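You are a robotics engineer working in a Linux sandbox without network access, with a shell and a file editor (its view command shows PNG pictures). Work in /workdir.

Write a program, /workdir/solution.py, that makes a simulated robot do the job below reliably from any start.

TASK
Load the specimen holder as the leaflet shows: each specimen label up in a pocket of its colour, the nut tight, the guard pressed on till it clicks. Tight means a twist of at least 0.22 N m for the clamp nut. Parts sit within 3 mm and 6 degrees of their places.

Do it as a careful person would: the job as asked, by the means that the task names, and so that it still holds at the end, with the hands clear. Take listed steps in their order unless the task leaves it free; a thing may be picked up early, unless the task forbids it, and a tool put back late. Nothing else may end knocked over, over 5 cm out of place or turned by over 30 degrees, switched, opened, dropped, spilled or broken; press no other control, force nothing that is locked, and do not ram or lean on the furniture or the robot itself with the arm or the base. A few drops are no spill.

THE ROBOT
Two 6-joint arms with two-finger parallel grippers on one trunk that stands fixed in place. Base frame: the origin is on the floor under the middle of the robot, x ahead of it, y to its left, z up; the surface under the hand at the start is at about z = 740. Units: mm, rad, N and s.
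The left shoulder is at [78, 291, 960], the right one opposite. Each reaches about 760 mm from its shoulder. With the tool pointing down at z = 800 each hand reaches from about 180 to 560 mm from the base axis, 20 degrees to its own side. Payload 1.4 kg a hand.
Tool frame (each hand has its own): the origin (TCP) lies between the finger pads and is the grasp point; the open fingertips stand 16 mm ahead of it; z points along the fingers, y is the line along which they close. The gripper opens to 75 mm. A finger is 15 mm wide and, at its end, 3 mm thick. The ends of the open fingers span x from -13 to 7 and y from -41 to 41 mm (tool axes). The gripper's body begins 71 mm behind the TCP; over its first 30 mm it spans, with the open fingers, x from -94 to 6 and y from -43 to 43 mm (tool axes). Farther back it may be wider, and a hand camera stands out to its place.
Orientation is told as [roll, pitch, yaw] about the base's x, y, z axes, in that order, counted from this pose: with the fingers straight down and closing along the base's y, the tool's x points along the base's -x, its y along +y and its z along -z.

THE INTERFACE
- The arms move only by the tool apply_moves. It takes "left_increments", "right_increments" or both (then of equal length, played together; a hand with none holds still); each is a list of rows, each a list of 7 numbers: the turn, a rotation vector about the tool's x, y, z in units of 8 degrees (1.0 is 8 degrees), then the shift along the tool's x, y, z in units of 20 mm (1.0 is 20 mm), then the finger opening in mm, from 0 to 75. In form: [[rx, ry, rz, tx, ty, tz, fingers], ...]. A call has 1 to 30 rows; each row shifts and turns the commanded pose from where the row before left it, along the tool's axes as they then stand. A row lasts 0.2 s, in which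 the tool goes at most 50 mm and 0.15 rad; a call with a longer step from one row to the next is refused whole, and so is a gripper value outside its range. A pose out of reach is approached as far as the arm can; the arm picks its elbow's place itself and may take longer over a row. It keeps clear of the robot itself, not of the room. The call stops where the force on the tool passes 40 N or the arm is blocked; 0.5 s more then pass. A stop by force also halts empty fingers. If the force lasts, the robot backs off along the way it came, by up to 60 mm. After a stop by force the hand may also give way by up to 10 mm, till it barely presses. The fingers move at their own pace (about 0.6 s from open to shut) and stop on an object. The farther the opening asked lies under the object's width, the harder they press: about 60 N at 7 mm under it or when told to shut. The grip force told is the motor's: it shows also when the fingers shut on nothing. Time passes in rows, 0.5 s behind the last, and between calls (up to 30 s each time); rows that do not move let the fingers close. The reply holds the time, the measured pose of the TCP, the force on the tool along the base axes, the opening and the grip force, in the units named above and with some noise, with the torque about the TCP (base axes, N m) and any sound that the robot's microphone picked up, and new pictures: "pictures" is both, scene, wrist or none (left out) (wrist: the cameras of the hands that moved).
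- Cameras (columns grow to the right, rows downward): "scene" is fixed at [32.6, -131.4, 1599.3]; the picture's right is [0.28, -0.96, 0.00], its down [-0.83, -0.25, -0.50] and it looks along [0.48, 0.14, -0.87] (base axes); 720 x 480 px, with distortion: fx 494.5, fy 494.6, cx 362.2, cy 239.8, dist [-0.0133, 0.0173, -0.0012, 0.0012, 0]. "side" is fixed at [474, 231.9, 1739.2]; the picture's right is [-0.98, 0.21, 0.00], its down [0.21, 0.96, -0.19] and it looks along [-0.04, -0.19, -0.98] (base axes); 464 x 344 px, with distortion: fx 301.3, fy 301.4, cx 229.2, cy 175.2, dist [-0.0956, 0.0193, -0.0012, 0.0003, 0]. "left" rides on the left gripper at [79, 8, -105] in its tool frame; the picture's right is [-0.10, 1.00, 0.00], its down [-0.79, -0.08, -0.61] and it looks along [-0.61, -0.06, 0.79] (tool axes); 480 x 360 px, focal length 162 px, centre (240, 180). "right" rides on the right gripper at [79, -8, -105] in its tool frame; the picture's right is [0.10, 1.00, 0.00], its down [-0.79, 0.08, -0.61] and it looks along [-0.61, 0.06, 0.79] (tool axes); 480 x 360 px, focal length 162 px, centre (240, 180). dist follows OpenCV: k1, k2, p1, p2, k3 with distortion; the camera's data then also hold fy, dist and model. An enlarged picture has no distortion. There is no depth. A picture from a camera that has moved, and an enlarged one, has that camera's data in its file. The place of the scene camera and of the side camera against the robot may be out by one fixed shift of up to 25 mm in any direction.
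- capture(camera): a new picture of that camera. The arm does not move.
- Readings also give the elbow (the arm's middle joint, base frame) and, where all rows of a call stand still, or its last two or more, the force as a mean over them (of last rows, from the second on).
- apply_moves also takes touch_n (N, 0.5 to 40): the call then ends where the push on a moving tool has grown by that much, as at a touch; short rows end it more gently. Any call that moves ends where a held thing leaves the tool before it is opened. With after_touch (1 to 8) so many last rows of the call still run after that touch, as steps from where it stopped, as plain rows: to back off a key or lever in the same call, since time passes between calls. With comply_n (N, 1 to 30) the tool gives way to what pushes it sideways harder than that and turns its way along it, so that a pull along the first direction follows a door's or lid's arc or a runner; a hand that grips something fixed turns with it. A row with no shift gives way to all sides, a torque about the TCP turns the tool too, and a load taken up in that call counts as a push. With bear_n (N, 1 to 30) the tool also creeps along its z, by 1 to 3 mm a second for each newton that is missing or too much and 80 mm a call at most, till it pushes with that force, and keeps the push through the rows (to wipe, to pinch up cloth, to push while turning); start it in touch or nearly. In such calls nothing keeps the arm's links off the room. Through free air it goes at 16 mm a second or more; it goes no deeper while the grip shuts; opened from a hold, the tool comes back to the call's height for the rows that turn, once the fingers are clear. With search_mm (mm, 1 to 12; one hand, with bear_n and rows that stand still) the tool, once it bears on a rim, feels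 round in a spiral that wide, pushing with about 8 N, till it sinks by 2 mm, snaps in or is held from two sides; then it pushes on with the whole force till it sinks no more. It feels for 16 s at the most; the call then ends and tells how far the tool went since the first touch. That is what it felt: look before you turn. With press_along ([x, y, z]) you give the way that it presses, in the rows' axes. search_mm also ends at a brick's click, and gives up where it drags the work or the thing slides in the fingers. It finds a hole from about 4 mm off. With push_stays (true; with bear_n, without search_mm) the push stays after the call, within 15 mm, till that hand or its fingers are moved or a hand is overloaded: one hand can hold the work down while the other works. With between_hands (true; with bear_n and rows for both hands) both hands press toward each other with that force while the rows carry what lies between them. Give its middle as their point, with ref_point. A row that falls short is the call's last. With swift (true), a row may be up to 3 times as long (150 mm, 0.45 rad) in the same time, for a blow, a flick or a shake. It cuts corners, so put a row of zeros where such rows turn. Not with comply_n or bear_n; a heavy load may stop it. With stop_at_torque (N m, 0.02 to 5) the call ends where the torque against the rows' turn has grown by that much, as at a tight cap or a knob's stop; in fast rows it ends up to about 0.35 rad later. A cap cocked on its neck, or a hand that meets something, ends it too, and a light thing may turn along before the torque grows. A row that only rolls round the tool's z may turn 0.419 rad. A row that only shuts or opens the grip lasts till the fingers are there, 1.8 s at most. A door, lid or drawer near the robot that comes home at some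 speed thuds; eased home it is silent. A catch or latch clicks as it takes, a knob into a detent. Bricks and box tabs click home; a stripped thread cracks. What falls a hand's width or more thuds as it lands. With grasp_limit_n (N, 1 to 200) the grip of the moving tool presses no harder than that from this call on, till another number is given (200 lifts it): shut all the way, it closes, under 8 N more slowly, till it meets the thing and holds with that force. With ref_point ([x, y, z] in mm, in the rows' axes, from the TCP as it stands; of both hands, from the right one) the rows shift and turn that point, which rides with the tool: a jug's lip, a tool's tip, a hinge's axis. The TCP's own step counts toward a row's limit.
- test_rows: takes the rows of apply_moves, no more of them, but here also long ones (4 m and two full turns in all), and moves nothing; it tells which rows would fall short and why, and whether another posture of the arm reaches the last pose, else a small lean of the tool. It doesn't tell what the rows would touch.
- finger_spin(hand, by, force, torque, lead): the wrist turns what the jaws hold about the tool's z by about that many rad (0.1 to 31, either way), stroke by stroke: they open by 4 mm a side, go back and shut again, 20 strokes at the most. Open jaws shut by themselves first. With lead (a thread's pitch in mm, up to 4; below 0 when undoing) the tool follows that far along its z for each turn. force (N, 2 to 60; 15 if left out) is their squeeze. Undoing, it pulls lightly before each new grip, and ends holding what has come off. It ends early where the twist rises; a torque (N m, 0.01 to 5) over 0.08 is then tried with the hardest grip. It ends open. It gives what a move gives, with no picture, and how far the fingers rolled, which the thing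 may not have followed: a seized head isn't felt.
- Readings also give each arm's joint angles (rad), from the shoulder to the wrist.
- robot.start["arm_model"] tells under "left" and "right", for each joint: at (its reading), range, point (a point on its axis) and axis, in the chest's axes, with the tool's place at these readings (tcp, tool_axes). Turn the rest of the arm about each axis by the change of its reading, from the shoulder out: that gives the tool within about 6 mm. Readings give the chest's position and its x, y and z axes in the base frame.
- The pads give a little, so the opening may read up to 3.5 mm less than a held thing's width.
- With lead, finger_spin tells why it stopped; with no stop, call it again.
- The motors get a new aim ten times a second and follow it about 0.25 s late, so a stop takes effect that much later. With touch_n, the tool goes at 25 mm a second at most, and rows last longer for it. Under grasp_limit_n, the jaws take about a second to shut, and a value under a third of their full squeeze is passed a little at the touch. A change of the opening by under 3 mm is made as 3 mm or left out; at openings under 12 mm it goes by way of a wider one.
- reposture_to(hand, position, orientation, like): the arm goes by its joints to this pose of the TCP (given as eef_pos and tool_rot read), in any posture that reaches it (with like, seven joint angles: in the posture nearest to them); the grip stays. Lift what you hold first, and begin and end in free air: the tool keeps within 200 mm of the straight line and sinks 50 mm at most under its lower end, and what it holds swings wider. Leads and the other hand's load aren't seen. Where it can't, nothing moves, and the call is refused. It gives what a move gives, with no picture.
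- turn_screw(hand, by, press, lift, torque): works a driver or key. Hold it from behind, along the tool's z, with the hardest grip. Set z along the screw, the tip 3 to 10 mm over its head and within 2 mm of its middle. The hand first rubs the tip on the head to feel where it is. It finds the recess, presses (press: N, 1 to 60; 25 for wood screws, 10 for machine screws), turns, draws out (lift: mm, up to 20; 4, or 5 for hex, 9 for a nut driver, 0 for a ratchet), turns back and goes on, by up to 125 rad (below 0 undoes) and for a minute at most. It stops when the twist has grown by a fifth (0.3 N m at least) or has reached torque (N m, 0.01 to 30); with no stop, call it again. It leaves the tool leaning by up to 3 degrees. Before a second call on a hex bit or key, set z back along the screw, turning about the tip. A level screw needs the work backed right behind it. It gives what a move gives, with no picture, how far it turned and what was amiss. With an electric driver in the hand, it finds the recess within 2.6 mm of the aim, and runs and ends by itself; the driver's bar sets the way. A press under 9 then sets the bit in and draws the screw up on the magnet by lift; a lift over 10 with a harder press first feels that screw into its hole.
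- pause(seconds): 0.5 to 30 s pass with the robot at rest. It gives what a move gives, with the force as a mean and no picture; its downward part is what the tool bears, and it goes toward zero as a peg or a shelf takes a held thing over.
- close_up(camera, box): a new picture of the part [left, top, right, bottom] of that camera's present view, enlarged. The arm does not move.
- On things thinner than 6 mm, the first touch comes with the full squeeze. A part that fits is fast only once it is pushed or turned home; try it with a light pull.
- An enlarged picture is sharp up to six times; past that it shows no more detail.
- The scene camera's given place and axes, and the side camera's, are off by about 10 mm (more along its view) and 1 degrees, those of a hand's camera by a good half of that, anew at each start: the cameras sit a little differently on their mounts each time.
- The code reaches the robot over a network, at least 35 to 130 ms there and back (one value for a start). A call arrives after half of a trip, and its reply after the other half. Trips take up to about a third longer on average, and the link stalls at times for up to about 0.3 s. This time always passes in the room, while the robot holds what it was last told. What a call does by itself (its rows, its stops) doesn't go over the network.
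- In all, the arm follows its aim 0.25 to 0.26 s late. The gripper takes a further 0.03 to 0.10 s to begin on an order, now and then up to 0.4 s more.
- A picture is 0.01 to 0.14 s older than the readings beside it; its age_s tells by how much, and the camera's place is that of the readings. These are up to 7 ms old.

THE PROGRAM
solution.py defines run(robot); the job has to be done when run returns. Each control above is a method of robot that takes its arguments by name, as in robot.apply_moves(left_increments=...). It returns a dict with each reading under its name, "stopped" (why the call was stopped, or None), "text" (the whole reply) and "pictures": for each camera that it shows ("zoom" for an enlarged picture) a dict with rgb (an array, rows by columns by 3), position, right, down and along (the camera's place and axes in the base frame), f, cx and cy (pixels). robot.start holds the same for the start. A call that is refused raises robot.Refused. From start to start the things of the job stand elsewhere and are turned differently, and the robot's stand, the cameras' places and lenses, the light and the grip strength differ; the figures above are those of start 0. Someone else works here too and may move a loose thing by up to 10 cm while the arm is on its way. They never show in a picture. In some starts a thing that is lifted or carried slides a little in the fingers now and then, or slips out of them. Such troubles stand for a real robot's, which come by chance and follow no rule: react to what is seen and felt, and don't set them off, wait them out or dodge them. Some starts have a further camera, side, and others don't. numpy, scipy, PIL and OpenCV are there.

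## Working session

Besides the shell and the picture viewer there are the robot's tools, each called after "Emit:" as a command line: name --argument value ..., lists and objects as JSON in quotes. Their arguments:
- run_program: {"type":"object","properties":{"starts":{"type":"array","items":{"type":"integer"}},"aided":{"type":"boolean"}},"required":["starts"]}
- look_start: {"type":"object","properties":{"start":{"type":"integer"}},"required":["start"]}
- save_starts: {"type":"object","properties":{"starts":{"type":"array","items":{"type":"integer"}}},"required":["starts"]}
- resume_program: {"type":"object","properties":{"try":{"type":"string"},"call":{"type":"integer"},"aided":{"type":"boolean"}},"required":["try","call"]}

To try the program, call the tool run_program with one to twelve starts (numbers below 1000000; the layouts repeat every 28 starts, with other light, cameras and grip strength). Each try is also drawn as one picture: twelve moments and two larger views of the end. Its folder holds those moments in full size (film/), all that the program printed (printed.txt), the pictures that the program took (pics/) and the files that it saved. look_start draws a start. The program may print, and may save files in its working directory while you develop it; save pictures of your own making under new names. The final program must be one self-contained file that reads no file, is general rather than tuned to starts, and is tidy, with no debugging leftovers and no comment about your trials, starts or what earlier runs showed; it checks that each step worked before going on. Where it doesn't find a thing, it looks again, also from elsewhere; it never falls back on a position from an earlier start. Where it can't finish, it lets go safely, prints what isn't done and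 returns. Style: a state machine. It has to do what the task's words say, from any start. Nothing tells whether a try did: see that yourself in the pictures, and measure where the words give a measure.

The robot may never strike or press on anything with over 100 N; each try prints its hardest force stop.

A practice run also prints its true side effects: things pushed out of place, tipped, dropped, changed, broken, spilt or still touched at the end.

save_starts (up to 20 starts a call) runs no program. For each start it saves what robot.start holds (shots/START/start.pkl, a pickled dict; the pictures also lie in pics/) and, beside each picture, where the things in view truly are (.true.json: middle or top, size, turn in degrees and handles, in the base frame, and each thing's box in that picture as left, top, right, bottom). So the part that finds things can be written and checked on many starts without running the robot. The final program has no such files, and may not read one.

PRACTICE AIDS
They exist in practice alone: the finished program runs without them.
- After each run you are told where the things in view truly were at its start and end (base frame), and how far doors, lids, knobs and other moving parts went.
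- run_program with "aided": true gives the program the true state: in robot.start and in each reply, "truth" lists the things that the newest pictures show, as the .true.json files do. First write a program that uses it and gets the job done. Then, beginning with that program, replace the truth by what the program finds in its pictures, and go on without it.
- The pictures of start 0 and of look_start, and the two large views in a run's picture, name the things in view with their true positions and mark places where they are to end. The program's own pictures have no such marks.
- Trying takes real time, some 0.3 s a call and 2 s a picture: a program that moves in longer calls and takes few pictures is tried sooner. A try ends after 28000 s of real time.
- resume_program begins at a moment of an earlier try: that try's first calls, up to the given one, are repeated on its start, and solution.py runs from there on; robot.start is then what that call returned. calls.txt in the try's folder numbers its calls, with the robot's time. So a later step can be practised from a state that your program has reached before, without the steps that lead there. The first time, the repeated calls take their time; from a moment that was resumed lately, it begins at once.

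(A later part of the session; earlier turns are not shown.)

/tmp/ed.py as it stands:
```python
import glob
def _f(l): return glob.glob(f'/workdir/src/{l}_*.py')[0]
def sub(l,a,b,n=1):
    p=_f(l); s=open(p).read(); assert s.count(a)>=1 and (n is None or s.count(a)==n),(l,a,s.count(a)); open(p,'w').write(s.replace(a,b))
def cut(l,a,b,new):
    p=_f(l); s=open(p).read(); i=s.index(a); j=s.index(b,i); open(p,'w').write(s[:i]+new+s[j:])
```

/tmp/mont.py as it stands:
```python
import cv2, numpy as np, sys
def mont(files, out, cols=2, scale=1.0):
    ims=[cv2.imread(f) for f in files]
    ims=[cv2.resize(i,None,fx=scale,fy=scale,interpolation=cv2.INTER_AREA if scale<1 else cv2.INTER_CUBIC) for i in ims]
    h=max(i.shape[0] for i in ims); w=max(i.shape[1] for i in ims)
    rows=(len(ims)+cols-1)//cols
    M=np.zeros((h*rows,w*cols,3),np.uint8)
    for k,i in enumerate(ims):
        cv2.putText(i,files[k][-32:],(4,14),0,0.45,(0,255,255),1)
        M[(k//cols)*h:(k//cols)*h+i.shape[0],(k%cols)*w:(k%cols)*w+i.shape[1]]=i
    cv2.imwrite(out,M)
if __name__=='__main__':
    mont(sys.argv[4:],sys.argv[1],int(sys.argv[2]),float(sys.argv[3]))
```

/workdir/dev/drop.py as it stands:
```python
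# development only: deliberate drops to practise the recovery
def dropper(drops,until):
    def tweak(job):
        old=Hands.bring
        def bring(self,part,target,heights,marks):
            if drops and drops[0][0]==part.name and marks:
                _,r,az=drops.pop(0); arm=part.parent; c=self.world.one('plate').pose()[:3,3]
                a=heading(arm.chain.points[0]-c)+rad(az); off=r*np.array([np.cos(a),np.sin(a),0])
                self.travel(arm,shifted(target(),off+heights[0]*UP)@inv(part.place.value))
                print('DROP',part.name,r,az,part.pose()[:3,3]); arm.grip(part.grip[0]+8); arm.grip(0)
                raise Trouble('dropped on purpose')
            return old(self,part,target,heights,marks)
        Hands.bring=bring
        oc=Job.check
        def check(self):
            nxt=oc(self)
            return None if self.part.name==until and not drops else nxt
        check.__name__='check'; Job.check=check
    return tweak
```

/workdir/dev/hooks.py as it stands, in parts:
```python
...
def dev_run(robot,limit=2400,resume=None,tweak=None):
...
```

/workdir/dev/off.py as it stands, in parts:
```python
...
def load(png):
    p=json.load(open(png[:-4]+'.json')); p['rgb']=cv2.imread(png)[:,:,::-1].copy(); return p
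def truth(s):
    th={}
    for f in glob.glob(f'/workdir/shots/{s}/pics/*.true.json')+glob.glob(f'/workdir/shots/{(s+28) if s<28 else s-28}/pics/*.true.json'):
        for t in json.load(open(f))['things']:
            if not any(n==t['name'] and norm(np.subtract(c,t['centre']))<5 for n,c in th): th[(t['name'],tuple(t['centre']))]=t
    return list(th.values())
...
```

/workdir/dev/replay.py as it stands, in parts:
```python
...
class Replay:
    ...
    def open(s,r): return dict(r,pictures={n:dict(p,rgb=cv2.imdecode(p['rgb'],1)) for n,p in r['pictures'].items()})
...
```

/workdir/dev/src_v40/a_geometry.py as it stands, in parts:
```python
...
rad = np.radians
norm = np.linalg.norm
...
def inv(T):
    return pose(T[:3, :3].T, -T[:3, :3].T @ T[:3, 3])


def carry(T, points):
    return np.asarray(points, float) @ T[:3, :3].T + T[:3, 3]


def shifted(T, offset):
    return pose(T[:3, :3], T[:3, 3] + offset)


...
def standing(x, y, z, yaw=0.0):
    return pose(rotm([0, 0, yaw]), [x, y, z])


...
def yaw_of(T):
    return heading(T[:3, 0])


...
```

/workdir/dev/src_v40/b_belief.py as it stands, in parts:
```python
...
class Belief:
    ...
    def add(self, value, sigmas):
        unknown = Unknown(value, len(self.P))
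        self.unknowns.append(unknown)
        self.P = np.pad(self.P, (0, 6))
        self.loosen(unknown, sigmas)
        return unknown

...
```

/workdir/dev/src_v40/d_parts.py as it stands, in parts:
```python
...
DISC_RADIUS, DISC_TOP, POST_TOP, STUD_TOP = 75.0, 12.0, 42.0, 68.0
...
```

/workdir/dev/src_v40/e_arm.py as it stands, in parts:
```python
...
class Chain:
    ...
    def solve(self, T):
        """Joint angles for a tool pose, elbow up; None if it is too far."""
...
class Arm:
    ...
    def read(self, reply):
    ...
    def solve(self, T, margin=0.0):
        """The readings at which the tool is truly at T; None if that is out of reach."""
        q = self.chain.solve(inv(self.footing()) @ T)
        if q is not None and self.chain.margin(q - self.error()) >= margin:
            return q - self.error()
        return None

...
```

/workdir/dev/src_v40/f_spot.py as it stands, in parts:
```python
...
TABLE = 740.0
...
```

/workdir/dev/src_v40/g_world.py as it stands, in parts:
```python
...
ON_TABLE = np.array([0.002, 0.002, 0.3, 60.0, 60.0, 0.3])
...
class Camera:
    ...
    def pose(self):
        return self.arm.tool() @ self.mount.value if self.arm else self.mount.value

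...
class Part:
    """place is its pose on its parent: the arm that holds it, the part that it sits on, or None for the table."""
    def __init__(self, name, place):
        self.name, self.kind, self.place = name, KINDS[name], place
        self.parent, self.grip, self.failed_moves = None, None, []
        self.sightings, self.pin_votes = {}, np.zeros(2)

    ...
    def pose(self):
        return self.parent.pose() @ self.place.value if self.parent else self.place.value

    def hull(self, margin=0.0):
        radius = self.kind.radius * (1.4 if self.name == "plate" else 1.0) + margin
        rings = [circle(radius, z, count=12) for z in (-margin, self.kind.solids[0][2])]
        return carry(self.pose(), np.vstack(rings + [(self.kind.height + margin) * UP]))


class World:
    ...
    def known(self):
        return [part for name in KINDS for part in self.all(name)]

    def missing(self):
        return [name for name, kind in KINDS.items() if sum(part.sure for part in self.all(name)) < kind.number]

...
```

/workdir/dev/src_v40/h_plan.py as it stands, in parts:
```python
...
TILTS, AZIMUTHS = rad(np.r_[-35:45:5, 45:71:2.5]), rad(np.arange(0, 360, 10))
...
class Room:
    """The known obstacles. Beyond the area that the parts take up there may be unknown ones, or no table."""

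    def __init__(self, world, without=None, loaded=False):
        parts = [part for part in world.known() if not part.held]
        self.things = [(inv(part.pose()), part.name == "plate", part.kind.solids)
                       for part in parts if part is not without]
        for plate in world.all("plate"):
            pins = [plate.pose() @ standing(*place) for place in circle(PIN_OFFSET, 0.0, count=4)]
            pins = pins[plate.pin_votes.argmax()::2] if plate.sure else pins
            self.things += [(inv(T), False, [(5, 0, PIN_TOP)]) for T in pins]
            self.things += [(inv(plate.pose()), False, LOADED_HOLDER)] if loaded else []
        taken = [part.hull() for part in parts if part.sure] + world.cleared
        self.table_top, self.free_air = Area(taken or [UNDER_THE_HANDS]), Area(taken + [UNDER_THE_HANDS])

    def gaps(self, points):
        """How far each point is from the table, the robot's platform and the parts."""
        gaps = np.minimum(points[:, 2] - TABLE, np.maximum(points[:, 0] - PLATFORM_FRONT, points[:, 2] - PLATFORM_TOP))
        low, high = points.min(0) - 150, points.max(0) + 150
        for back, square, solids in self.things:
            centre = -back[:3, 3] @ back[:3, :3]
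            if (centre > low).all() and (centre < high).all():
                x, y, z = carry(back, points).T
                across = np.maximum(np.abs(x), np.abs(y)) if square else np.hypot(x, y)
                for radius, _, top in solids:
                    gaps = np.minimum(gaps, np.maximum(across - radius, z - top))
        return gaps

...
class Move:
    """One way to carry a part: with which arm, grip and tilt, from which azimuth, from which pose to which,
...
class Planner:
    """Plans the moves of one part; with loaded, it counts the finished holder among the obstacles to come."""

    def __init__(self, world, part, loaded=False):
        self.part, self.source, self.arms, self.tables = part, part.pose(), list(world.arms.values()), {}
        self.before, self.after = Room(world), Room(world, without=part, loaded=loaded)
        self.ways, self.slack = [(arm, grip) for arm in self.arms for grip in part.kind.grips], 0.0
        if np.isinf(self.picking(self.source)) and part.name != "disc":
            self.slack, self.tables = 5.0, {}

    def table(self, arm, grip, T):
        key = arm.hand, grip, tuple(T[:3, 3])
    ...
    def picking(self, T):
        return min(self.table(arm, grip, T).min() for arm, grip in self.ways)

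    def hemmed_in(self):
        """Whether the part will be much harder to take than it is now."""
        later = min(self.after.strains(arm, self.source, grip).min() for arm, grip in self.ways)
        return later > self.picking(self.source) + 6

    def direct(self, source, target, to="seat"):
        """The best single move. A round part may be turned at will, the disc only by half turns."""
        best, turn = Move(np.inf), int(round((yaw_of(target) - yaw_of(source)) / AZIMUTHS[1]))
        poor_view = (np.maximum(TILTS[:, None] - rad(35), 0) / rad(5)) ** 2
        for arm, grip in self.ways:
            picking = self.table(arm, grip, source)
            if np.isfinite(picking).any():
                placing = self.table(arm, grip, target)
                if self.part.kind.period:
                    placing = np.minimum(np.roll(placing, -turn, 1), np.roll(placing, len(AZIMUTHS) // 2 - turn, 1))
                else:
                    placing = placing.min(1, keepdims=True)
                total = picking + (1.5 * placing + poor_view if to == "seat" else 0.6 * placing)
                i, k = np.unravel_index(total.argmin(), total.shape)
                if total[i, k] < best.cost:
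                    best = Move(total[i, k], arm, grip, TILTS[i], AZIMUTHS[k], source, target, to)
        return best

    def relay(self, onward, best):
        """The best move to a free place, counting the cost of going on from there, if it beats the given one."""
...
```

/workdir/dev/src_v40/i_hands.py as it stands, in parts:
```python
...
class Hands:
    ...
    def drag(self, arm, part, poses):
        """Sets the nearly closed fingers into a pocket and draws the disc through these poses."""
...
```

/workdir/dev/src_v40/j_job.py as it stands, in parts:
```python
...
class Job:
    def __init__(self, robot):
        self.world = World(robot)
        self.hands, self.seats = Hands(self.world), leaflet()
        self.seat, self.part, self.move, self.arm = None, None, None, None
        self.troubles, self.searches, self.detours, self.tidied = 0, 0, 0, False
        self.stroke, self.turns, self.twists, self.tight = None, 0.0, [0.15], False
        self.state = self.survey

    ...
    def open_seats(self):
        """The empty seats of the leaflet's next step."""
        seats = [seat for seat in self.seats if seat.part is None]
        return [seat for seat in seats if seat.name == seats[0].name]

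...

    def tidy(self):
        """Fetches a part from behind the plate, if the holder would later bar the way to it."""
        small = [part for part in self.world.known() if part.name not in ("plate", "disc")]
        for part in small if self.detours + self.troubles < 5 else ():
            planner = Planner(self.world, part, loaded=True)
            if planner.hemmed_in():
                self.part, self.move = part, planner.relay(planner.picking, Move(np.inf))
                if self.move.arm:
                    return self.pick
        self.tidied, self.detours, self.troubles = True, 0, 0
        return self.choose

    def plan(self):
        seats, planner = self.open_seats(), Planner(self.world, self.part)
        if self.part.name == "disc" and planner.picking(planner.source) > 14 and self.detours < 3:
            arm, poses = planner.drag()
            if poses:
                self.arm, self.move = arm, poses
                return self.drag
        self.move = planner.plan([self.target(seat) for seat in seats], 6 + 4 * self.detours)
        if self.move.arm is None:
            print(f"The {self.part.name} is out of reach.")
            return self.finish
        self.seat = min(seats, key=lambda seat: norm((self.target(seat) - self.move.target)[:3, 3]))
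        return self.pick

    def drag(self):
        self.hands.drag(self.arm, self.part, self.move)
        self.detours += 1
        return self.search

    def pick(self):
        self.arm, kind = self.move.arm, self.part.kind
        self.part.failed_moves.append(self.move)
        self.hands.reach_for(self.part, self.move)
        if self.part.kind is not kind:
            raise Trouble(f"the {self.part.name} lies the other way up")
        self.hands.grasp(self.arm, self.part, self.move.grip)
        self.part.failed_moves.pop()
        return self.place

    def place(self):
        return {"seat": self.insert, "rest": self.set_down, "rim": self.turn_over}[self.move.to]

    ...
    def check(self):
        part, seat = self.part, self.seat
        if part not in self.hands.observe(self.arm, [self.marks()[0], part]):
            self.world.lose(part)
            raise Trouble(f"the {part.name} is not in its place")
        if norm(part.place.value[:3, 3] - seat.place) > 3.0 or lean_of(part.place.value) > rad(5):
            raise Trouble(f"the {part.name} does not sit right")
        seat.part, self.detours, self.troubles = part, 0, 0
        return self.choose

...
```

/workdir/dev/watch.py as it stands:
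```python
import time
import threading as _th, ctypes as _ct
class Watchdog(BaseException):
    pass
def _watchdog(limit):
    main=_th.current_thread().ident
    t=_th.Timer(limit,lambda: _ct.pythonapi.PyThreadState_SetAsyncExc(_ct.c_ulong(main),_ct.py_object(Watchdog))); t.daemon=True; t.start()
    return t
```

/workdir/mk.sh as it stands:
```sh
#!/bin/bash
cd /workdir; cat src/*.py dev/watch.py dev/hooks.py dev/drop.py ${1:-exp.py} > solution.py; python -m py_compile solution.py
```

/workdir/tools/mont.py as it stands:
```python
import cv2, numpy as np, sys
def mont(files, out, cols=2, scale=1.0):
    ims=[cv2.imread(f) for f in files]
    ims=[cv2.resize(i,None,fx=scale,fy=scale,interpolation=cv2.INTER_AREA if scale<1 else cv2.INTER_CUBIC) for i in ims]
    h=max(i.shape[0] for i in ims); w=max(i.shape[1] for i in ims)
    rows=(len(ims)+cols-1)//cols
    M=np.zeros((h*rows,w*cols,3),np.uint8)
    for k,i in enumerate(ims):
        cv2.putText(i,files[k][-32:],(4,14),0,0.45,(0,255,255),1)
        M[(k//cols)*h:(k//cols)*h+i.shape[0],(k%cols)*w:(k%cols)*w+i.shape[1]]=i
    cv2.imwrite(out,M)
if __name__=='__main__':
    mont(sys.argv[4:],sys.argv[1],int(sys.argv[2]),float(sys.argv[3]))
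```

```bash
cd /workdir && cat > /tmp/e2.py <<'EOF'
exec(open('/tmp/ed.py').read())
sub('g','self.parent, self.grip, self.failed_moves = None, None, []','self.parent, self.grip, self.failed_moves, self.detours = None, None, [], 0')
sub('g','''    def missing(self):''','''    def small_parts(self):
        return [part for part in self.known() if part.name not in ("plate", "disc")]

    def missing(self):''')
sub('h','def __init__(self, world, without=None, loaded=False):','def __init__(self, world, without=(), loaded=False):')
sub('h','for part in parts if part is not without]','for part in parts if part not in without]')
sub('h','''    def gaps(self, points):''','''    def keep_free(self, T, radius):
        self.things.append((inv(T), False, [(radius, 0, 0)]))

    def gaps(self, points):''')
sub('h','''    """Plans the moves of one part; with loaded, it counts the finished holder among the obstacles to come."""

    def __init__(self, world, part, loaded=False):''','''    """Plans the moves of one part. With loaded, it counts the finished holder among the obstacles to come;
    the parts given as gone are not among them."""

    def __init__(self, world, part, loaded=False, gone=()):''')
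sub('h','Room(world, without=part, loaded=loaded)','Room(world, [part, *gone], loaded)')
sub('h','best, turn = Move(np.inf), int(round((yaw_of(target) - yaw_of(source)) / AZIMUTHS[1]))','best, turn = Move(np.inf), (yaw_of(target) - yaw_of(source)) / AZIMUTHS[1]')
sub('h','''                    placing = np.minimum(np.roll(placing, -turn, 1), np.roll(placing, len(AZIMUTHS) // 2 - turn, 1))
''','''                    placing = np.minimum(placing, np.roll(placing, len(AZIMUTHS) // 2, 1))
                    placing = np.maximum(*[np.roll(placing, -int(np.floor(turn + up)), 1) for up in (0.01, 0.99)])
''')
sub('j','self.troubles, self.searches, self.detours, self.tidied = 0, 0, 0, False','self.troubles, self.searches, self.tidied = 0, 0, False')
cut('j','    def tidy(self):','    def drag(self):','''    def tidy(self):
        """Fetches a part from behind the plate, if the holder would later bar the way to it."""
        for part in self.world.small_parts() if self.troubles < 5 else ():
            planner = Planner(self.world, part, loaded=True)
            if planner.hemmed_in() and self.put_aside(planner):
                return self.pick
        self.tidied, self.troubles = True, 0
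        return self.choose

    def put_aside(self, planner):
        """Takes on the move of the planner's part to a free place, if there is such a move."""
        move = planner.relay(planner.picking, Move(np.inf))
        if move.arm is None or planner.part.detours > 1:
            return False
        self.part, self.move = planner.part, move
        return True

    def plan(self):
        part, seats, planner = self.part, self.open_seats(), Planner(self.world, self.part)
        if part.name == "disc" and planner.picking(planner.source) > 14 and part.detours < 3:
            arm, poses = planner.drag()
            if poses:
                self.arm, self.move = arm, poses
                return self.drag
        self.move = planner.plan([self.target(seat) for seat in seats], 6 + 4 * part.detours)
        if self.move.arm is None:
            print(f"The {part.name} is out of reach.")
            return self.finish
        self.seat = min(seats, key=lambda seat: norm((self.target(seat) - self.move.target)[:3, 3]))
        return self.make_room if part.name == "disc" and self.move.cost > 30 else self.pick

    def make_room(self):
        """Clears a place for the disc, if it gets to the plate far more easily by way of that place."""
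        disc, small, target = self.part, self.world.small_parts(), self.target(self.seat)

        def in_the_way(stop):
            return [part for part in small if norm((part.pose() - stop)[:2, 3]) < DISC_RADIUS + part.kind.radius + 18]

        def onward(stop):
            return 6 + 4 * (disc.detours + len(in_the_way(stop))) + bare.direct(stop, target).cost

        bare = Planner(self.world, disc, gone=small)
        better = bare.relay(onward, self.move)
        for part in in_the_way(better.target) if better is not self.move else ():
            planner = Planner(self.world, part, loaded=True)
            planner.after.keep_free(better.target, DISC_RADIUS + 15)
            if self.put_aside(planner):
                break
        return self.pick

''')
sub('j','''        self.detours += 1
        return self.search''','''        self.part.detours += 1
        return self.search''')
sub('j','''        self.detours += 1
        return self.choose if self.troubles < 8 and self.detours < 7 else self.finish''','''        self.part.detours += 1
        return self.choose if self.troubles < 8 and self.part.detours < 8 else self.finish''')
sub('j','seat.part, self.detours, self.troubles = part, 0, 0','seat.part, self.troubles = part, 0')
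EOF
python /tmp/e2.py; grep -n "detours\|without" src/*.py; cat dev/off.py | head -20
cat > dev/plan_sim.py <<'EOF'
exec(open('/workdir/dev/off.py').read())
from multiprocessing import Pool
NAME={'loading plate':'plate','holder disc':'disc','black specimen':'black','green specimen':'green','red specimen':'red','pressure plate':'pressure plate','clamp nut':'nut','thread guard':'guard'}
class R: pass
def one(arg):
    s,_,d=arg.partition(':'); s=int(s)
    r=R(); r.start=pickle.load(open(f'/workdir/shots/{s}/start.pkl','rb')); job=Job(r); w=job.world; t0=time.process_time(); out=[]
    for t in truth(s):
        if t['name'] in NAME:
            w.parts.append(Part(NAME[t['name']],w.belief.add(standing(*t['centre'][:2],TABLE,rad(t['yaw']-90)),ON_TABLE))); w.parts[-1].sightings={1:1,2:1}; w.parts[-1].pin_votes[0]=1
    if d: w.one('disc').place.value=shifted(w.one('disc').pose(),[*map(float,d.split(',')),0])
    state=job.choose
    for _ in range(200):
        n=state.__name__; p,m=job.part,job.move
        if n=='pick':
            if m.to!='seat' or m.cost>7 or p.name=='disc': out.append(f"{p.name[:3]}{'' if m.to=='seat' else '>(%.0f,%.0f)'%tuple(m.target[:2,3])}{m.arm.hand[0].upper()}{np.degrees(m.tilt):.0f}{'s' if m.grip!=p.kind.grips[0] else ''}/{m.cost:.0f}")
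            w.cleared.append(p.hull()); p.place.value=m.target
            if m.to=='seat':
                job.seat.part=p; job.tight=True
                if p.name=='disc' and ONLY: break
            else: p.detours+=1
            state=job.choose
        elif n=='drag':
            ps=[p.pose()@T for T in m]; dd=0.75*(carry(ps[-1],[0,0,16])-carry(ps[0],[0,0,16]))*[1,1,0]; p.place.value=shifted(p.pose(),dd); p.detours+=1
            out.append(f'DRAG{norm(dd):.0f}@{np.degrees(np.arccos(-ps[0][2,2])):.0f}r{np.degrees(job.arm.solve(ps[0])[5]):.0f}'); state=job.choose
        elif n=='finish': out.append('END' if not job.open_seats() else 'FAIL'); break
        else: state=state()
    return f'{arg} '+' '.join(out)+f' ({time.process_time()-t0:.0f}s)'
ONLY='-d' in sys.argv
if __name__=='__main__':
    cv2.setNumThreads(1)
    for l in Pool(2).imap(one,[a for a in sys.argv[1:] if a!='-d'] or map(str,range(28)),1): print(l,flush=True)
EOF
```

```text
src/g_world.py:60:        self.parent, self.grip, self.failed_moves, self.detours = None, None, [], 0
src/h_plan.py:62:    def __init__(self, world, without=(), loaded=False):
src/h_plan.py:65:                       for part in parts if part not in without]
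src/j_job.py:124:        if move.arm is None or planner.part.detours > 1:
src/j_job.py:131:        if part.name == "disc" and planner.picking(planner.source) > 14 and part.detours < 3:
src/j_job.py:136:        self.move = planner.plan([self.target(seat) for seat in seats], 6 + 4 * part.detours)
src/j_job.py:151:            return 6 + 4 * (disc.detours + len(in_the_way(stop))) + bare.direct(stop, target).cost
src/j_job.py:164:        self.part.detours += 1
src/j_job.py:201:        self.part.detours += 1
src/j_job.py:202:        return self.choose if self.troubles < 8 and self.part.detours < 8 else self.finish
import sys, json, glob, pickle, os, time
from scipy.optimize import least_squares
for _f in sorted(glob.glob('/workdir/src/*.py')):
    exec(compile(open(_f).read(), _f, 'exec'))
np.set_printoptions(precision=2, suppress=True, linewidth=200)
def load(png):
    p=json.load(open(png[:-4]+'.json')); p['rgb']=cv2.imread(png)[:,:,::-1].copy(); return p
def truth(s):
    th={}
    for f in glob.glob(f'/workdir/shots/{s}/pics/*.true.json')+glob.glob(f'/workdir/shots/{(s+28) if s<28 else s-28}/pics/*.true.json'):
        for t in json.load(open(f))['things']:
            if not any(n==t['name'] and norm(np.subtract(c,t['centre']))<5 for n,c in th): th[(t['name'],tuple(t['centre']))]=t
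    return list(th.values())
def draw(view,fits,k=2,gamma=0.7):
    im=(255*(view.rgb[:,:,::-1]/255.)**gamma).astype(np.uint8); im=np.ascontiguousarray(im)
    im[view.hidden>0]=(im[view.hidden>0]*0.75+np.array([60,0,0])).astype(np.uint8)
    im=cv2.resize(im,None,fx=k,fy=k,interpolation=cv2.INTER_CUBIC)
    for f in fits:
        if not hasattr(f,'rows'): continue
        uv=view.image(carry(f.T,f.rows[:,:3]))
```

Emit:
save_starts --starts '[20,21,22,23,24,25,26,27]'

```text
shots/20: start.pkl, pics/000_scene.true.json, pics/000_right.true.json, pics/000_left.true.json, pics/000_side.true.json
shots/21: start.pkl, pics/000_scene.true.json, pics/000_right.true.json, pics/000_left.true.json, pics/000_side.true.json
shots/22: start.pkl, pics/000_scene.true.json, pics/000_right.true.json, pics/000_left.true.json, pics/000_side.true.json
shots/23: start.pkl, pics/000_scene.true.json, pics/000_right.true.json, pics/000_left.true.json, pics/000_side.true.json
shots/24: start.pkl, pics/000_scene.true.json, pics/000_right.true.json, pics/000_left.true.json, pics/000_side.true.json
shots/25: start.pkl, pics/000_scene.true.json, pics/000_right.true.json, pics/000_left.true.json, pics/000_side.true.json
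shots/26: start.pkl, pics/000_scene.true.json, pics/000_right.true.json, pics/000_left.true.json, pics/000_side.true.json
shots/27: start.pkl, pics/000_scene.true.json, pics/000_right.true.json, pics/000_left.true.json, pics/000_side.true.json
```

```bash
cd /workdir && time timeout 560 python dev/plan_sim.py -d
```

```text
0 dis>(655,115)L55/23 disL40/8 (16s)
1 disL35/4 (8s)
2 disL20/2 (9s)
3 DRAG61@53r48 nut>(415,-215)R15/1 gua>(295,-125)R10/1 gre>(430,40)R15/1 dis>(400,-80)L50/23 disR30/3 (58s)
4 disL30s/9 (14s)
5 disL30/5 (11s)
6 disR48/18 (12s)
7 dis>(655,70)L53/22 disL40/7 (12s)
8 DRAG76@52r-48 dis>(445,-170)L50/21 disR25/4 (15s)
9 dis>(700,175)L58s/29 disL40/10 (16s)
10 gre>(445,100)L10/0 dis>(415,-20)L63s/21 disR20/1 (32s)
11 disL48/20 (14s)
12 disL40/7 (12s)
13 disL45/16 (13s)
14 dis>(700,100)L58s/32 disL45/14 (17s)
15 disL10/1 (17s)
16 nut>(430,-185)R15/1 dis>(445,25)L65s/26 disR35/4 (31s)
17 gua>(400,55)R55s/35 dis>(685,145)L55/23 disL40/8 (27s)
18 gua>(355,-95)L48/10 disL25/3 (28s)
19 disL10/1 (13s)
20 disL45/12 (19s)
21 DRAG76@52r-48 disL50/21 (16s)
22 disL20/3 (17s)
23 pre>(445,115)L15/1 dis>(565,235)L63s/24 disL30/4 (27s)
24 dis>(490,-125)L63s/26 disL35/5 (15s)
25 disL48/16 (15s)
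26 disL15/1 (13s)
27 disL15/1 (12s)
real	4m27.008s
user	8m32.919s
sys	0m1.350s
```

```bash
cd /workdir && cat > exp2.py <<'EOF'
def run(robot):
    dev_run(robot,limit=900,tweak=dropper([],'disc'))
EOF
./mk.sh exp2.py
```

```text
(no output)
```

Emit:
run_program --starts '[1011,44,51]' --aided true

```text
start 1011: the program ran to its end; ended at 294 s after 119 calls; force stops 0; side effects: none; picture: runs/045_start1011/film.png
truly, at the start (base frame, mm): loading plate middle [607.0, -92.0, 753.0], turned 47.0 degrees; holder disc middle [792.0, 133.0, 774.0], turned -44.0 degrees; black specimen middle [351.0, -278.0, 752.0], turned -8.0 degrees; green specimen middle [444.0, -49.0, 752.0], turned -1.0 degrees; red specimen middle [530.0, -199.0, 752.0], turned -120.0 degrees; black specimen middle [463.0, -175.0, 752.0], turned -171.0 degrees; green specimen middle [263.0, -169.0, 752.0], turned -179.0 degrees; red specimen middle [359.0, -190.0, 752.0], turned 120.0 degrees; pressure plate middle [573.0, 154.0, 749.0], turned 146.0 degrees; clamp nut middle [425.0, 23.0, 747.0], turned 148.0 degrees; thread guard middle [363.0, -48.0, 750.0], turned 6.0 degrees; black plug middle [241.0, -274.0, 747.0], turned 45.0 degrees; blue plug middle [257.0, -332.0, 747.0], turned 45.0 degrees; red plug middle [182.0, -186.0, 747.0], turned 45.0 degrees; rectifier middle [346.0, -467.0, 791.0], turned -135.0 degrees; hull cell middle [187.0, -598.0, 811.0], turned -135.0 degrees
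truly, at the end (base frame, mm): loading plate middle [607.0, -92.0, 753.0], turned 47.0 degrees; holder disc middle [608.0, -92.0, 791.0], turned -133.0 degrees; black specimen middle [351.0, -278.0, 752.0], turned -8.0 degrees; green specimen middle [396.0, -149.0, 752.0], turned -11.0 degrees; red specimen middle [530.0, -199.0, 752.0], turned -120.0 degrees; black specimen middle [463.0, -175.0, 752.0], turned -171.0 degrees; green specimen middle [263.0, -169.0, 752.0], turned -179.0 degrees; red specimen middle [359.0, -190.0, 752.0], turned 120.0 degrees; pressure plate middle [564.0, 155.0, 749.0], turned 144.0 degrees; clamp nut middle [331.0, -107.0, 747.0], turned 148.0 degrees; thread guard middle [439.0, -28.0, 750.0], turned 0.0 degrees; leaflet middle [758.0, -279.0, 873.0], turned -139.0 degrees; black plug middle [241.0, -274.0, 747.0], turned 45.0 degrees; blue plug middle [257.0, -332.0, 747.0], turned 45.0 degrees; red plug middle [182.0, -186.0, 747.0], turned 45.0 degrees
Not done: black, black, green, green, red, red, pressure plate, nut, guard, tightening the nut
calls 119 t 294 cpu 65

start 44: the program ran to its end; ended at 185 s after 77 calls; force stops 0; side effects: none; picture: runs/045_start44/film.png
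truly, at the start (base frame, mm): loading plate middle [615.0, -59.0, 753.0], turned -133.0 degrees; holder disc middle [760.0, 95.0, 774.0], turned 126.0 degrees; black specimen middle [499.0, 150.0, 752.0], turned 73.0 degrees; green specimen middle [458.0, -124.0, 752.0], turned 24.0 degrees; red specimen middle [479.0, -279.0, 752.0], turned -5.0 degrees; black specimen middle [310.0, -112.0, 752.0], turned -63.0 degrees; green specimen middle [364.0, -82.0, 752.0], turned -59.0 degrees; red specimen middle [532.0, -177.0, 752.0], turned -45.0 degrees; pressure plate middle [659.0, 250.0, 749.0], turned 28.0 degrees; clamp nut middle [448.0, 7.0, 747.0], turned -46.0 degrees; thread guard middle [341.0, 5.0, 750.0], turned 95.0 degrees; black plug middle [276.0, -238.0, 747.0], turned 45.0 degrees; blue plug middle [292.0, -296.0, 747.0], turned 45.0 degrees; red plug middle [217.0, -151.0, 747.0], turned 45.0 degrees; yellow plug middle [169.0, -272.0, 747.0], turned 45.0 degrees; rectifier middle [382.0, -431.0, 791.0], turned -135.0 degrees
truly, at the end (base frame, mm): loading plate middle [615.0, -59.0, 753.0], turned -133.0 degrees; holder disc middle [615.0, -59.0, 791.0], turned 47.0 degrees; black specimen middle [499.0, 150.0, 752.0], turned 73.0 degrees; green specimen middle [458.0, -124.0, 752.0], turned 24.0 degrees; red specimen middle [479.0, -279.0, 752.0], turned -5.0 degrees; black specimen middle [310.0, -112.0, 752.0], turned -63.0 degrees; green specimen middle [364.0, -82.0, 752.0], turned -59.0 degrees; red specimen middle [532.0, -177.0, 752.0], turned -45.0 degrees; pressure plate middle [659.0, 250.0, 749.0], turned 28.0 degrees; clamp nut middle [392.0, -146.0, 747.0], turned -87.0 degrees; thread guard middle [341.0, 5.0, 750.0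], turned 95.0 degrees; leaflet middle [831.0, -176.0, 873.0], turned -140.0 degrees; black plug middle [276.0, -238.0, 747.0], turned 45.0 degrees; blue plug middle [292.0, -296.0, 747.0], turned 45.0 degrees; red plug middle [217.0, -151.0, 747.0], turned 45.0 degrees; rectifier middle [382.0, -431.0, 791.0], turned -135.0 degrees
Not done: black, black, green, green, red, red, pressure plate, nut, guard, tightening the nut
calls 77 t 184 cpu 43

start 51: the program ran to its end; ended at 160 s after 71 calls; force stops 0; side effects: none; picture: runs/045_start51/film.png
truly, at the start (base frame, mm): loading plate middle [582.0, 24.0, 753.0], turned -42.0 degrees; holder disc middle [768.0, 158.0, 774.0], turned -29.0 degrees; black specimen middle [556.0, -139.0, 752.0], turned 77.0 degrees; green specimen middle [386.0, -106.0, 752.0], turned 61.0 degrees; red specimen middle [449.0, -180.0, 752.0], turned 9.0 degrees; black specimen middle [396.0, -277.0, 752.0], turned -6.0 degrees; green specimen middle [322.0, -1.0, 752.0], turned -143.0 degrees; red specimen middle [352.0, 99.0, 752.0], turned -66.0 degrees; pressure plate middle [579.0, 260.0, 749.0], turned 140.0 degrees; clamp nut middle [269.0, -100.0, 747.0], turned 20.0 degrees; thread guard middle [496.0, -234.0, 750.0], turned -173.0 degrees; black plug middle [206.0, -238.0, 747.0], turned 45.0 degrees; blue plug middle [221.0, -296.0, 747.0], turned 45.0 degrees; red plug middle [146.0, -151.0, 747.0], turned 45.0 degrees; rectifier middle [311.0, -431.0, 791.0], turned -135.0 degrees
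truly, at the end (base frame, mm): loading plate middle [582.0, 24.0, 753.0], turned -42.0 degrees; holder disc middle [583.0, 23.0, 791.0], turned -42.0 degrees; black specimen middle [556.0, -139.0, 752.0], turned 77.0 degrees; green specimen middle [386.0, -106.0, 752.0], turned 61.0 degrees; red specimen middle [449.0, -180.0, 752.0], turned 9.0 degrees; black specimen middle [396.0, -277.0, 752.0], turned -6.0 degrees; green specimen middle [322.0, -1.0, 752.0], turned -143.0 degrees; red specimen middle [352.0, 99.0, 752.0], turned -66.0 degrees; pressure plate middle [453.0, 120.0, 749.0], turned 120.0 degrees; clamp nut middle [269.0, -100.0, 747.0], turned 20.0 degrees; thread guard middle [496.0, -234.0, 750.0], turned -173.0 degrees; rectifier middle [311.0, -431.0, 791.0], turned -135.0 degrees; blue plug middle [221.0, -296.0, 747.0], turned 45.0 degrees; black plug middle [206.0, -238.0, 747.0], turned 45.0 degrees; leaflet middle [739.0, -218.0, 873.0], turned -134.0 degrees; red plug middle [146.0, -151.0, 747.0], turned 45.0 degrees
Not done: black, black, green, green, red, red, pressure plate, nut, guard, tightening the nut
calls 71 t 160 cpu 39
```

```bash
cd /workdir && for s in 1011 44 51; do echo "#### $s"; grep -v "^PART\|: sup\|settle" runs/045_start$s/log.txt | cut -c1-150; done; sed -n 1,60p runs/045_start1011/log.txt | grep -A22 "== drag" | cut -c1-150
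```

```text
#### 1011
== survey [0] t 0
  [9] fingers left sup 0.98 mount [  75.8    2.9 -101.4] turn [ 0.5 -0.3 -0. ]
  [13] fingers right sup 0.92 mount [ 78.8 -11.2 -98.6] turn [0.3 0.4 0.2]
== search [13] t 25
pins [[0.0, 1.06]] missing []
== tidy [13] t 25
== drag [13] t 25
PICK drag [801.5 129.8] left 9 poses tilt 57
  [27] press 7.0: dz -6.6 F [-9.2  1.9  6.6]
== search [31] t 88
== search [33] t 90
== search [36] t 97
== make_room [36] t 97
PICK nut [432.7  20. ] right grip (41, 2.5) tilt 15 az 40 cost 0.9 final False t 97
== set_down [42] t 123
  [50] pressed (2.0,): off [-2.8 -0.8  0.3] lean 0.4 F [-0.3 -1.   5.6]
== make_room [54] t 146
PICK green [452.1 -53.1] right grip (30, 12.5) tilt 10 az 40 cost 0.4 final False t 146
== set_down [62] t 174
  [69] pressed (2.0,): off [ 3.   0.8 -0.8] lean 0.2 F [-3.8 -1.   2.1]
PICK disc [745.2 135.4] left grip (8, 53) tilt 63 az 350 cost 29.5 final False t 193
== set_down [81] t 215
  [89] pressed (2.0,): off [ 13.8 -12.2  20.8] lean 4.7 F [-0.7 -0.1  5.6]
PICK disc [488.8  -2.2] right grip (26, 22) tilt 30 az 60 cost 3.4 final True t 240
  [113] pressed (): off [ 0.2 -0.2  1.9] lean 0.1 F [ 0.1  1.1 -1.9]
  [114] pressed (4.0,): off [-0.7  0.1  0.1] lean 0.2 F [0.5 1.4 2.7]
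  seated disc [ 0.2 -0.3  0.7] 0.2
Not done: black, black, green, green, red, red, pressure plate, nut, guard, tightening the nut
#### 44
== survey [0] t 0
  [9] fingers left sup 0.96 mount [  75.8   13.3 -103. ] turn [ 0.2 -0.3 -0. ]
  [13] fingers right sup 0.91 mount [  72.8  -14.1 -105.1] turn [ 0.3 -0.2 -0.1]
== search [13] t 24
pins [[0.0, 1.39]] missing []
== tidy [13] t 24
== make_room [13] t 24
PICK nut [449.9  14.3] right grip (41, 2.5) tilt 15 az 40 cost 1.1 final False t 24
== set_down [21] t 64
  [26] pressed (2.0,): off [-1.6 -0.3 -0.6] lean 0.2 F [0.7 0.2 4.8]
PICK disc [767.  103.3] left grip (8, 53) tilt 68 az 340 cost 28.6 final False t 80
== set_down [41] t 108
  [48] pressed (2.0,): off [-2.3 -0.  -1. ] lean 0.2 F [-5.7  1.6 -0.3]
PICK disc [442.7  25. ] right grip (26, 22) tilt 35 az 30 cost 4.5 final True t 130
  [69] pressed (): off [-0.2  0.1  5.3] lean 0.2 F [-0.1  0.4 -1.1]
  [70] pressed (): off [2.7 1.7 8.4] lean 0.8 F [-0.4  0.7 -0.4]
  [71] pressed (): off [ 0.2 -0.2  0.2] lean 0.2 F [-3.2  0.1 -2.5]
  [72] pressed (4.0,): off [-0.5 -0.2  0.1] lean 0.1 F [-2.8  0.1  2.5]
  seated disc [-0.3 -0.4  0.4] 0.2
Not done: black, black, green, green, red, red, pressure plate, nut, guard, tightening the nut
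#### 51
== survey [0] t 0
  [9] fingers left sup 0.98 mount [  80.7    8.8 -108.6] turn [ 0.5  0.1 -0.3]
  [13] fingers right sup 0.97 mount [  81.8   -8.2 -104.1] turn [0.3 0.1 0.8]
== search [13] t 25
pins [[1.26, 0.0]] missing []
== tidy [13] t 25
== make_room [13] t 25
PICK pressure plate [574.8 257.1] left grip (40, 8) tilt 20 az 10 cost 1.2 final False t 25
== set_down [22] t 67
  [27] pressed (2.0,): off [-0.3  0.9  1.3] lean 0.1 F [-5.9  2.6  3.1]
PICK disc [763.5 152.8] left grip (8, 53) tilt 65 az 350 cost 25.0 final False t 83
== set_down [39] t 101
  [46] pressed (2.0,): off [-0.8 -0.1  0.2] lean 0.2 F [-4.9  0.5  0.5]
PICK disc [564.2 234.9] left grip (26, 22) tilt 30 az 20 cost 3.9 final True t 121
  [64] pressed (): off [0.1 0.4 5.2] lean 0.1 F [ 0.7 -1.  -1.3]
  [65] pressed (): off [0.8 1.  3. ] lean 0.1 F [ 0.6 -0.1 -1.8]
  [66] pressed (4.0,): off [-0.8  0.4  0.7] lean 0.2 F [-3.4  2.8  3. ]
  seated disc [-0.  -0.3  0.7] 0.2
Not done: black, black, green, green, red, red, pressure plate, nut, guard, tightening the nut
== drag [13] t 25
PICK drag [801.5 129.8] left 9 poses tilt 57
  [17] disc: sup 0.94 n 254 chi 3 moved [ 4.7 -1.4  6. ]
  [20] disc: sup 0.96 n 279 chi 14 moved [ 2.7 -1.1 -1.4]
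  [21] settle [ 5.3 -0.8 10.6] 1.6deg -> [ 0.2 -0.6  0.9] 0.6deg in 1
  [26] settle [ 0.3 -0.4  3. ] 0.6deg -> [-0.4 -0.1  2.8] 0.2deg in 4
  [27] press 7.0: dz -6.6 F [-9.2  1.9  6.6]
== search [31] t 88
== search [33] t 90
== search [36] t 97
== make_room [36] t 97
PICK nut [432.7  20. ] right grip (41, 2.5) tilt 15 az 40 cost 0.9 final False t 97
  [38] nut: sup 0.94 n 84 chi 9 moved [-4.9  3.2  6.1]
  [40] nut: sup 0.92 n 84 chi 2 moved [-0.3 -0.9  1.1]
  [40] settle [ 0.2 -1.   0.4] 0.4deg
  [41] settle [-0.3 -0.6  0.5] 0.3deg
== set_down [42] t 123
  [44] nut(held): sup 0.94 n 69 chi 1 moved [-0.2 -0.2  0.4]
  [49] settle [ 0.9 -0.   0.8] 0.6deg -> [-0.1 -0.1  1.3] 0.7deg in 4
  [50] pressed (2.0,): off [-2.8 -0.8  0.3] lean 0.4 F [-0.3 -1.   5.6]
== make_room [54] t 146
PICK green [452.1 -53.1] right grip (30, 12.5) tilt 10 az 40 cost 0.4 final False t 146
  [56] green: sup 0.99 n 78 chi 0 moved [ 0.2 -0.  -0.7]
```

```bash
cd /workdir/runs/045_start1011 && grep -A32 "^PICK disc \[745" log.txt | cut -c1-160; ls o0[7-9]*.jpg o1*.jpg film; python /workdir/tools/mont.py /tmp/m1.png 3 0.7 o083.jpg film/08* film/09* film/10* $(ls o09*.jpg | head -2); cat > /tmp/p2.py <<'EOF'
import pickle,numpy as np
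log=pickle.load(open('rec.pkl','rb'))
for n in range(70,100):
    r=log[n][2]; print(n,log[n][0],r.get('left_eef_pos'),np.degrees(r.get('left_tool_rot',0)).round(),r.get('left_opening'),r.get('left_ft_force'),r.get('stopped'),[(t['name'][:6],t['centre']) for t in r.get('truth',[]) if 'guard' in t['name'] or 'disc' in t['name']] if r.get('pictures') else '')
EOF
python /tmp/p2.py
```

```text
PICK disc [745.2 135.4] left grip (8, 53) tilt 63 az 350 cost 29.5 final False t 193
  [77] disc: sup 0.93 n 177 chi 1 moved [ 0.5 -0.7  2.3]
  [79] disc: sup 0.95 n 245 chi 3 moved [-1.7  0.4 -0.6]
  [79] settle [1.9 2.1 0.6] 0.5deg
  [80] settle [-1.4  0.   0.5] 0.2deg
== set_down [81] t 215
  [83] disc(held): sup 0.93 n 275 chi 2 moved [-0.5  0.6 -0.1]
  [88] settle [ 5.6 -6.4 13.5] 2.1deg -> [ 8.  -7.2 12.9] 2.2deg in 4
  [89] pressed (2.0,): off [ 13.8 -12.2  20.8] lean 4.7 F [-0.7 -0.1  5.6]
PICK disc [488.8  -2.2] right grip (26, 22) tilt 30 az 60 cost 3.4 final True t 240
  [96] disc: sup 0.94 n 255 chi 567 moved [-4.4 -2.  15.8]
  [98] disc: sup 0.96 n 254 chi 0 moved [-0.8  0.   0.3]
  [98] settle [0.7 0.8 0.1] 0.5deg
  [103] settle [-1.3 -1.1 -3. ] 0.4deg -> [-0.4  0.1 -0.8] 0.2deg in 4
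  [106] plate: sup 0.94 n 49 chi 1 moved [ 1.1 -0.7  1.8]
  [106] disc(held): sup 0.94 n 232 chi 0 moved [-0.3 -0.1 -0.6]
  [108] plate: sup 1.00 n 59 chi 0 moved [0.2 0.  0.4]
  [112] settle [0.1 2.2 0.9] 0.4deg -> [ 0.1 -0.6 -2.7] 0.2deg in 4
  [113] pressed (): off [ 0.2 -0.2  1.9] lean 0.1 F [ 0.1  1.1 -1.9]
  [114] pressed (4.0,): off [-0.7  0.1  0.1] lean 0.2 F [0.5 1.4 2.7]
  [119] plate: sup 0.98 n 94 chi 1 moved [0.2 0.6 0.3]
  [119] disc: sup 0.95 n 270 chi 1 moved [ 0.2 -0.1  1. ]
  seated disc [ 0.2 -0.3  0.7] 0.2
Not done: black, black, green, green, red, red, pressure plate, nut, guard, tightening the nut
o077.jpg
o079.jpg
o083.jpg
o096.jpg
o098.jpg
o106.jpg
o108.jpg
o119.jpg

film:
00_0s.png
01_15s.png
02_46s.png
03_64s.png
04_85s.png
05_97s.png
06_128s.png
07_163s.png
08_191s.png
09_225s.png
10_252s.png
11_294s.png
70 apply_moves [237.8, 300.4, 1000.8] [ 0.  5. -1.] 0.0 [1.7, -0.3, -0.8] None 
71 apply_moves [237.8, 300.4, 1000.8] [ 0.  5. -1.] 0.0 [1.6, -0.7, 0.2] None 
72 reposture_to [237.8, 300.4, 1000.8] [ 0.  5. -1.] 0.0 [0.7, 0.0, 0.5] None 
73 apply_moves [237.7, 300.4, 1000.8] [ 0.  5. -1.] 0.0 [1.5, -0.4, -0.1] None 
74 apply_moves [237.6, 300.4, 1000.9] [ 0.  5. -1.] 0.0 [0.7, -0.6, 0.7] None 
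75 apply_moves [740.8, 144.3, 849.8] [  3. -56. -12.] 25.9 [4.1, -1.2, 0.7] None 
76 pause [739.3, 144.4, 846.4] [  3. -56. -12.] 25.9 [4.2, -1.1, 1.8] None 
77 close_up None 0.0 None None None [('holder', [735.0, 137.0, 774.0]), ('thread', [427.0, -11.0, 750.0])]
78 apply_moves [740.1, 138.5, 813.2] [  2. -58. -11.] 25.9 [0.0, 0.7, 2.5] None 
79 close_up None 0.0 None None None [('holder', [735.0, 137.0, 774.0]), ('thread', [427.0, -11.0, 750.0])]
80 apply_moves [736.8, 136.6, 790.1] [  2. -58. -12.] 25.9 [0.4, 0.6, 2.1] None 
81 apply_moves [736.7, 136.6, 789.9] [  2. -58. -12.] 7.0 [0.1, 0.8, 3.0] None 
82 apply_moves [468.7, 21.7, 821.1] [  0. -57. -40.] 7.0 [1.0, -0.8, -2.0] None 
83 close_up None 0.0 None None None [('holder', [465.0, 15.0, 804.0]), ('thread', [427.0, -11.0, 750.0])]
84 apply_moves [476.9, 18.1, 811.2] [  1. -59. -41.] 7.0 [-5.8, 2.2, 1.0] None 
85 apply_moves [478.0, 18.4, 810.7] [  1. -59. -41.] 7.0 [-5.3, 2.9, 2.0] None 
86 apply_moves [478.5, 18.7, 810.6] [  1. -59. -41.] 7.0 [-4.8, 2.0, 1.7] None 
87 apply_moves [479.6, 18.3, 810.4] [  1. -59. -41.] 7.0 [-5.7, 3.5, 2.5] None 
88 apply_moves [479.8, 18.4, 810.3] [  1. -59. -41.] 7.0 [-5.8, 2.4, 2.5] None 
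89 apply_moves [483.6, 14.6, 809.3] [  1. -62. -41.] 7.0 [-1.0, -0.1, 5.4] None 
90 apply_moves [483.9, 14.1, 809.6] [  1. -62. -41.] 7.0 [-2.4, 2.1, 1.8] None 
91 apply_moves [483.9, 14.5, 809.3] [  1. -62. -41.] 22.1 [-0.7, 1.0, 0.7] None 
92 reposture_to [484.4, 14.9, 809.1] [  1. -62. -41.] 22.1 [0.5, -0.3, 0.3] None 
93 apply_moves [483.5, 15.1, 842.9] [  1. -61. -41.] 22.1 [0.6, -0.5, -3.7] None 
94 apply_moves [244.9, 302.5, 1002.3] [ 1.  5. -1.] 22.1 [-3.9, -1.1, -3.4] None 
95 apply_moves [245.2, 302.6, 1002.6] [ 1.  5. -1.] 22.1 [-4.1, -0.8, -2.9] None 
96 close_up None 0.0 None None None [('holder', [478.0, 5.0, 788.0]), ('thread', [440.0, -28.0, 751.0])]
97 apply_moves [245.5, 302.8, 1002.8] [ 1.  5. -1.] 22.1 [-4.5, -1.0, -3.2] None 
98 close_up None 0.0 None None None [('holder', [478.0, 5.0, 788.0]), ('thread', [440.0, -28.0, 751.0])]
99 apply_moves [245.7, 302.8, 1003.0] [ 1.  5. -1.] 22.1 [-4.5, -0.4, -3.3] None 
```

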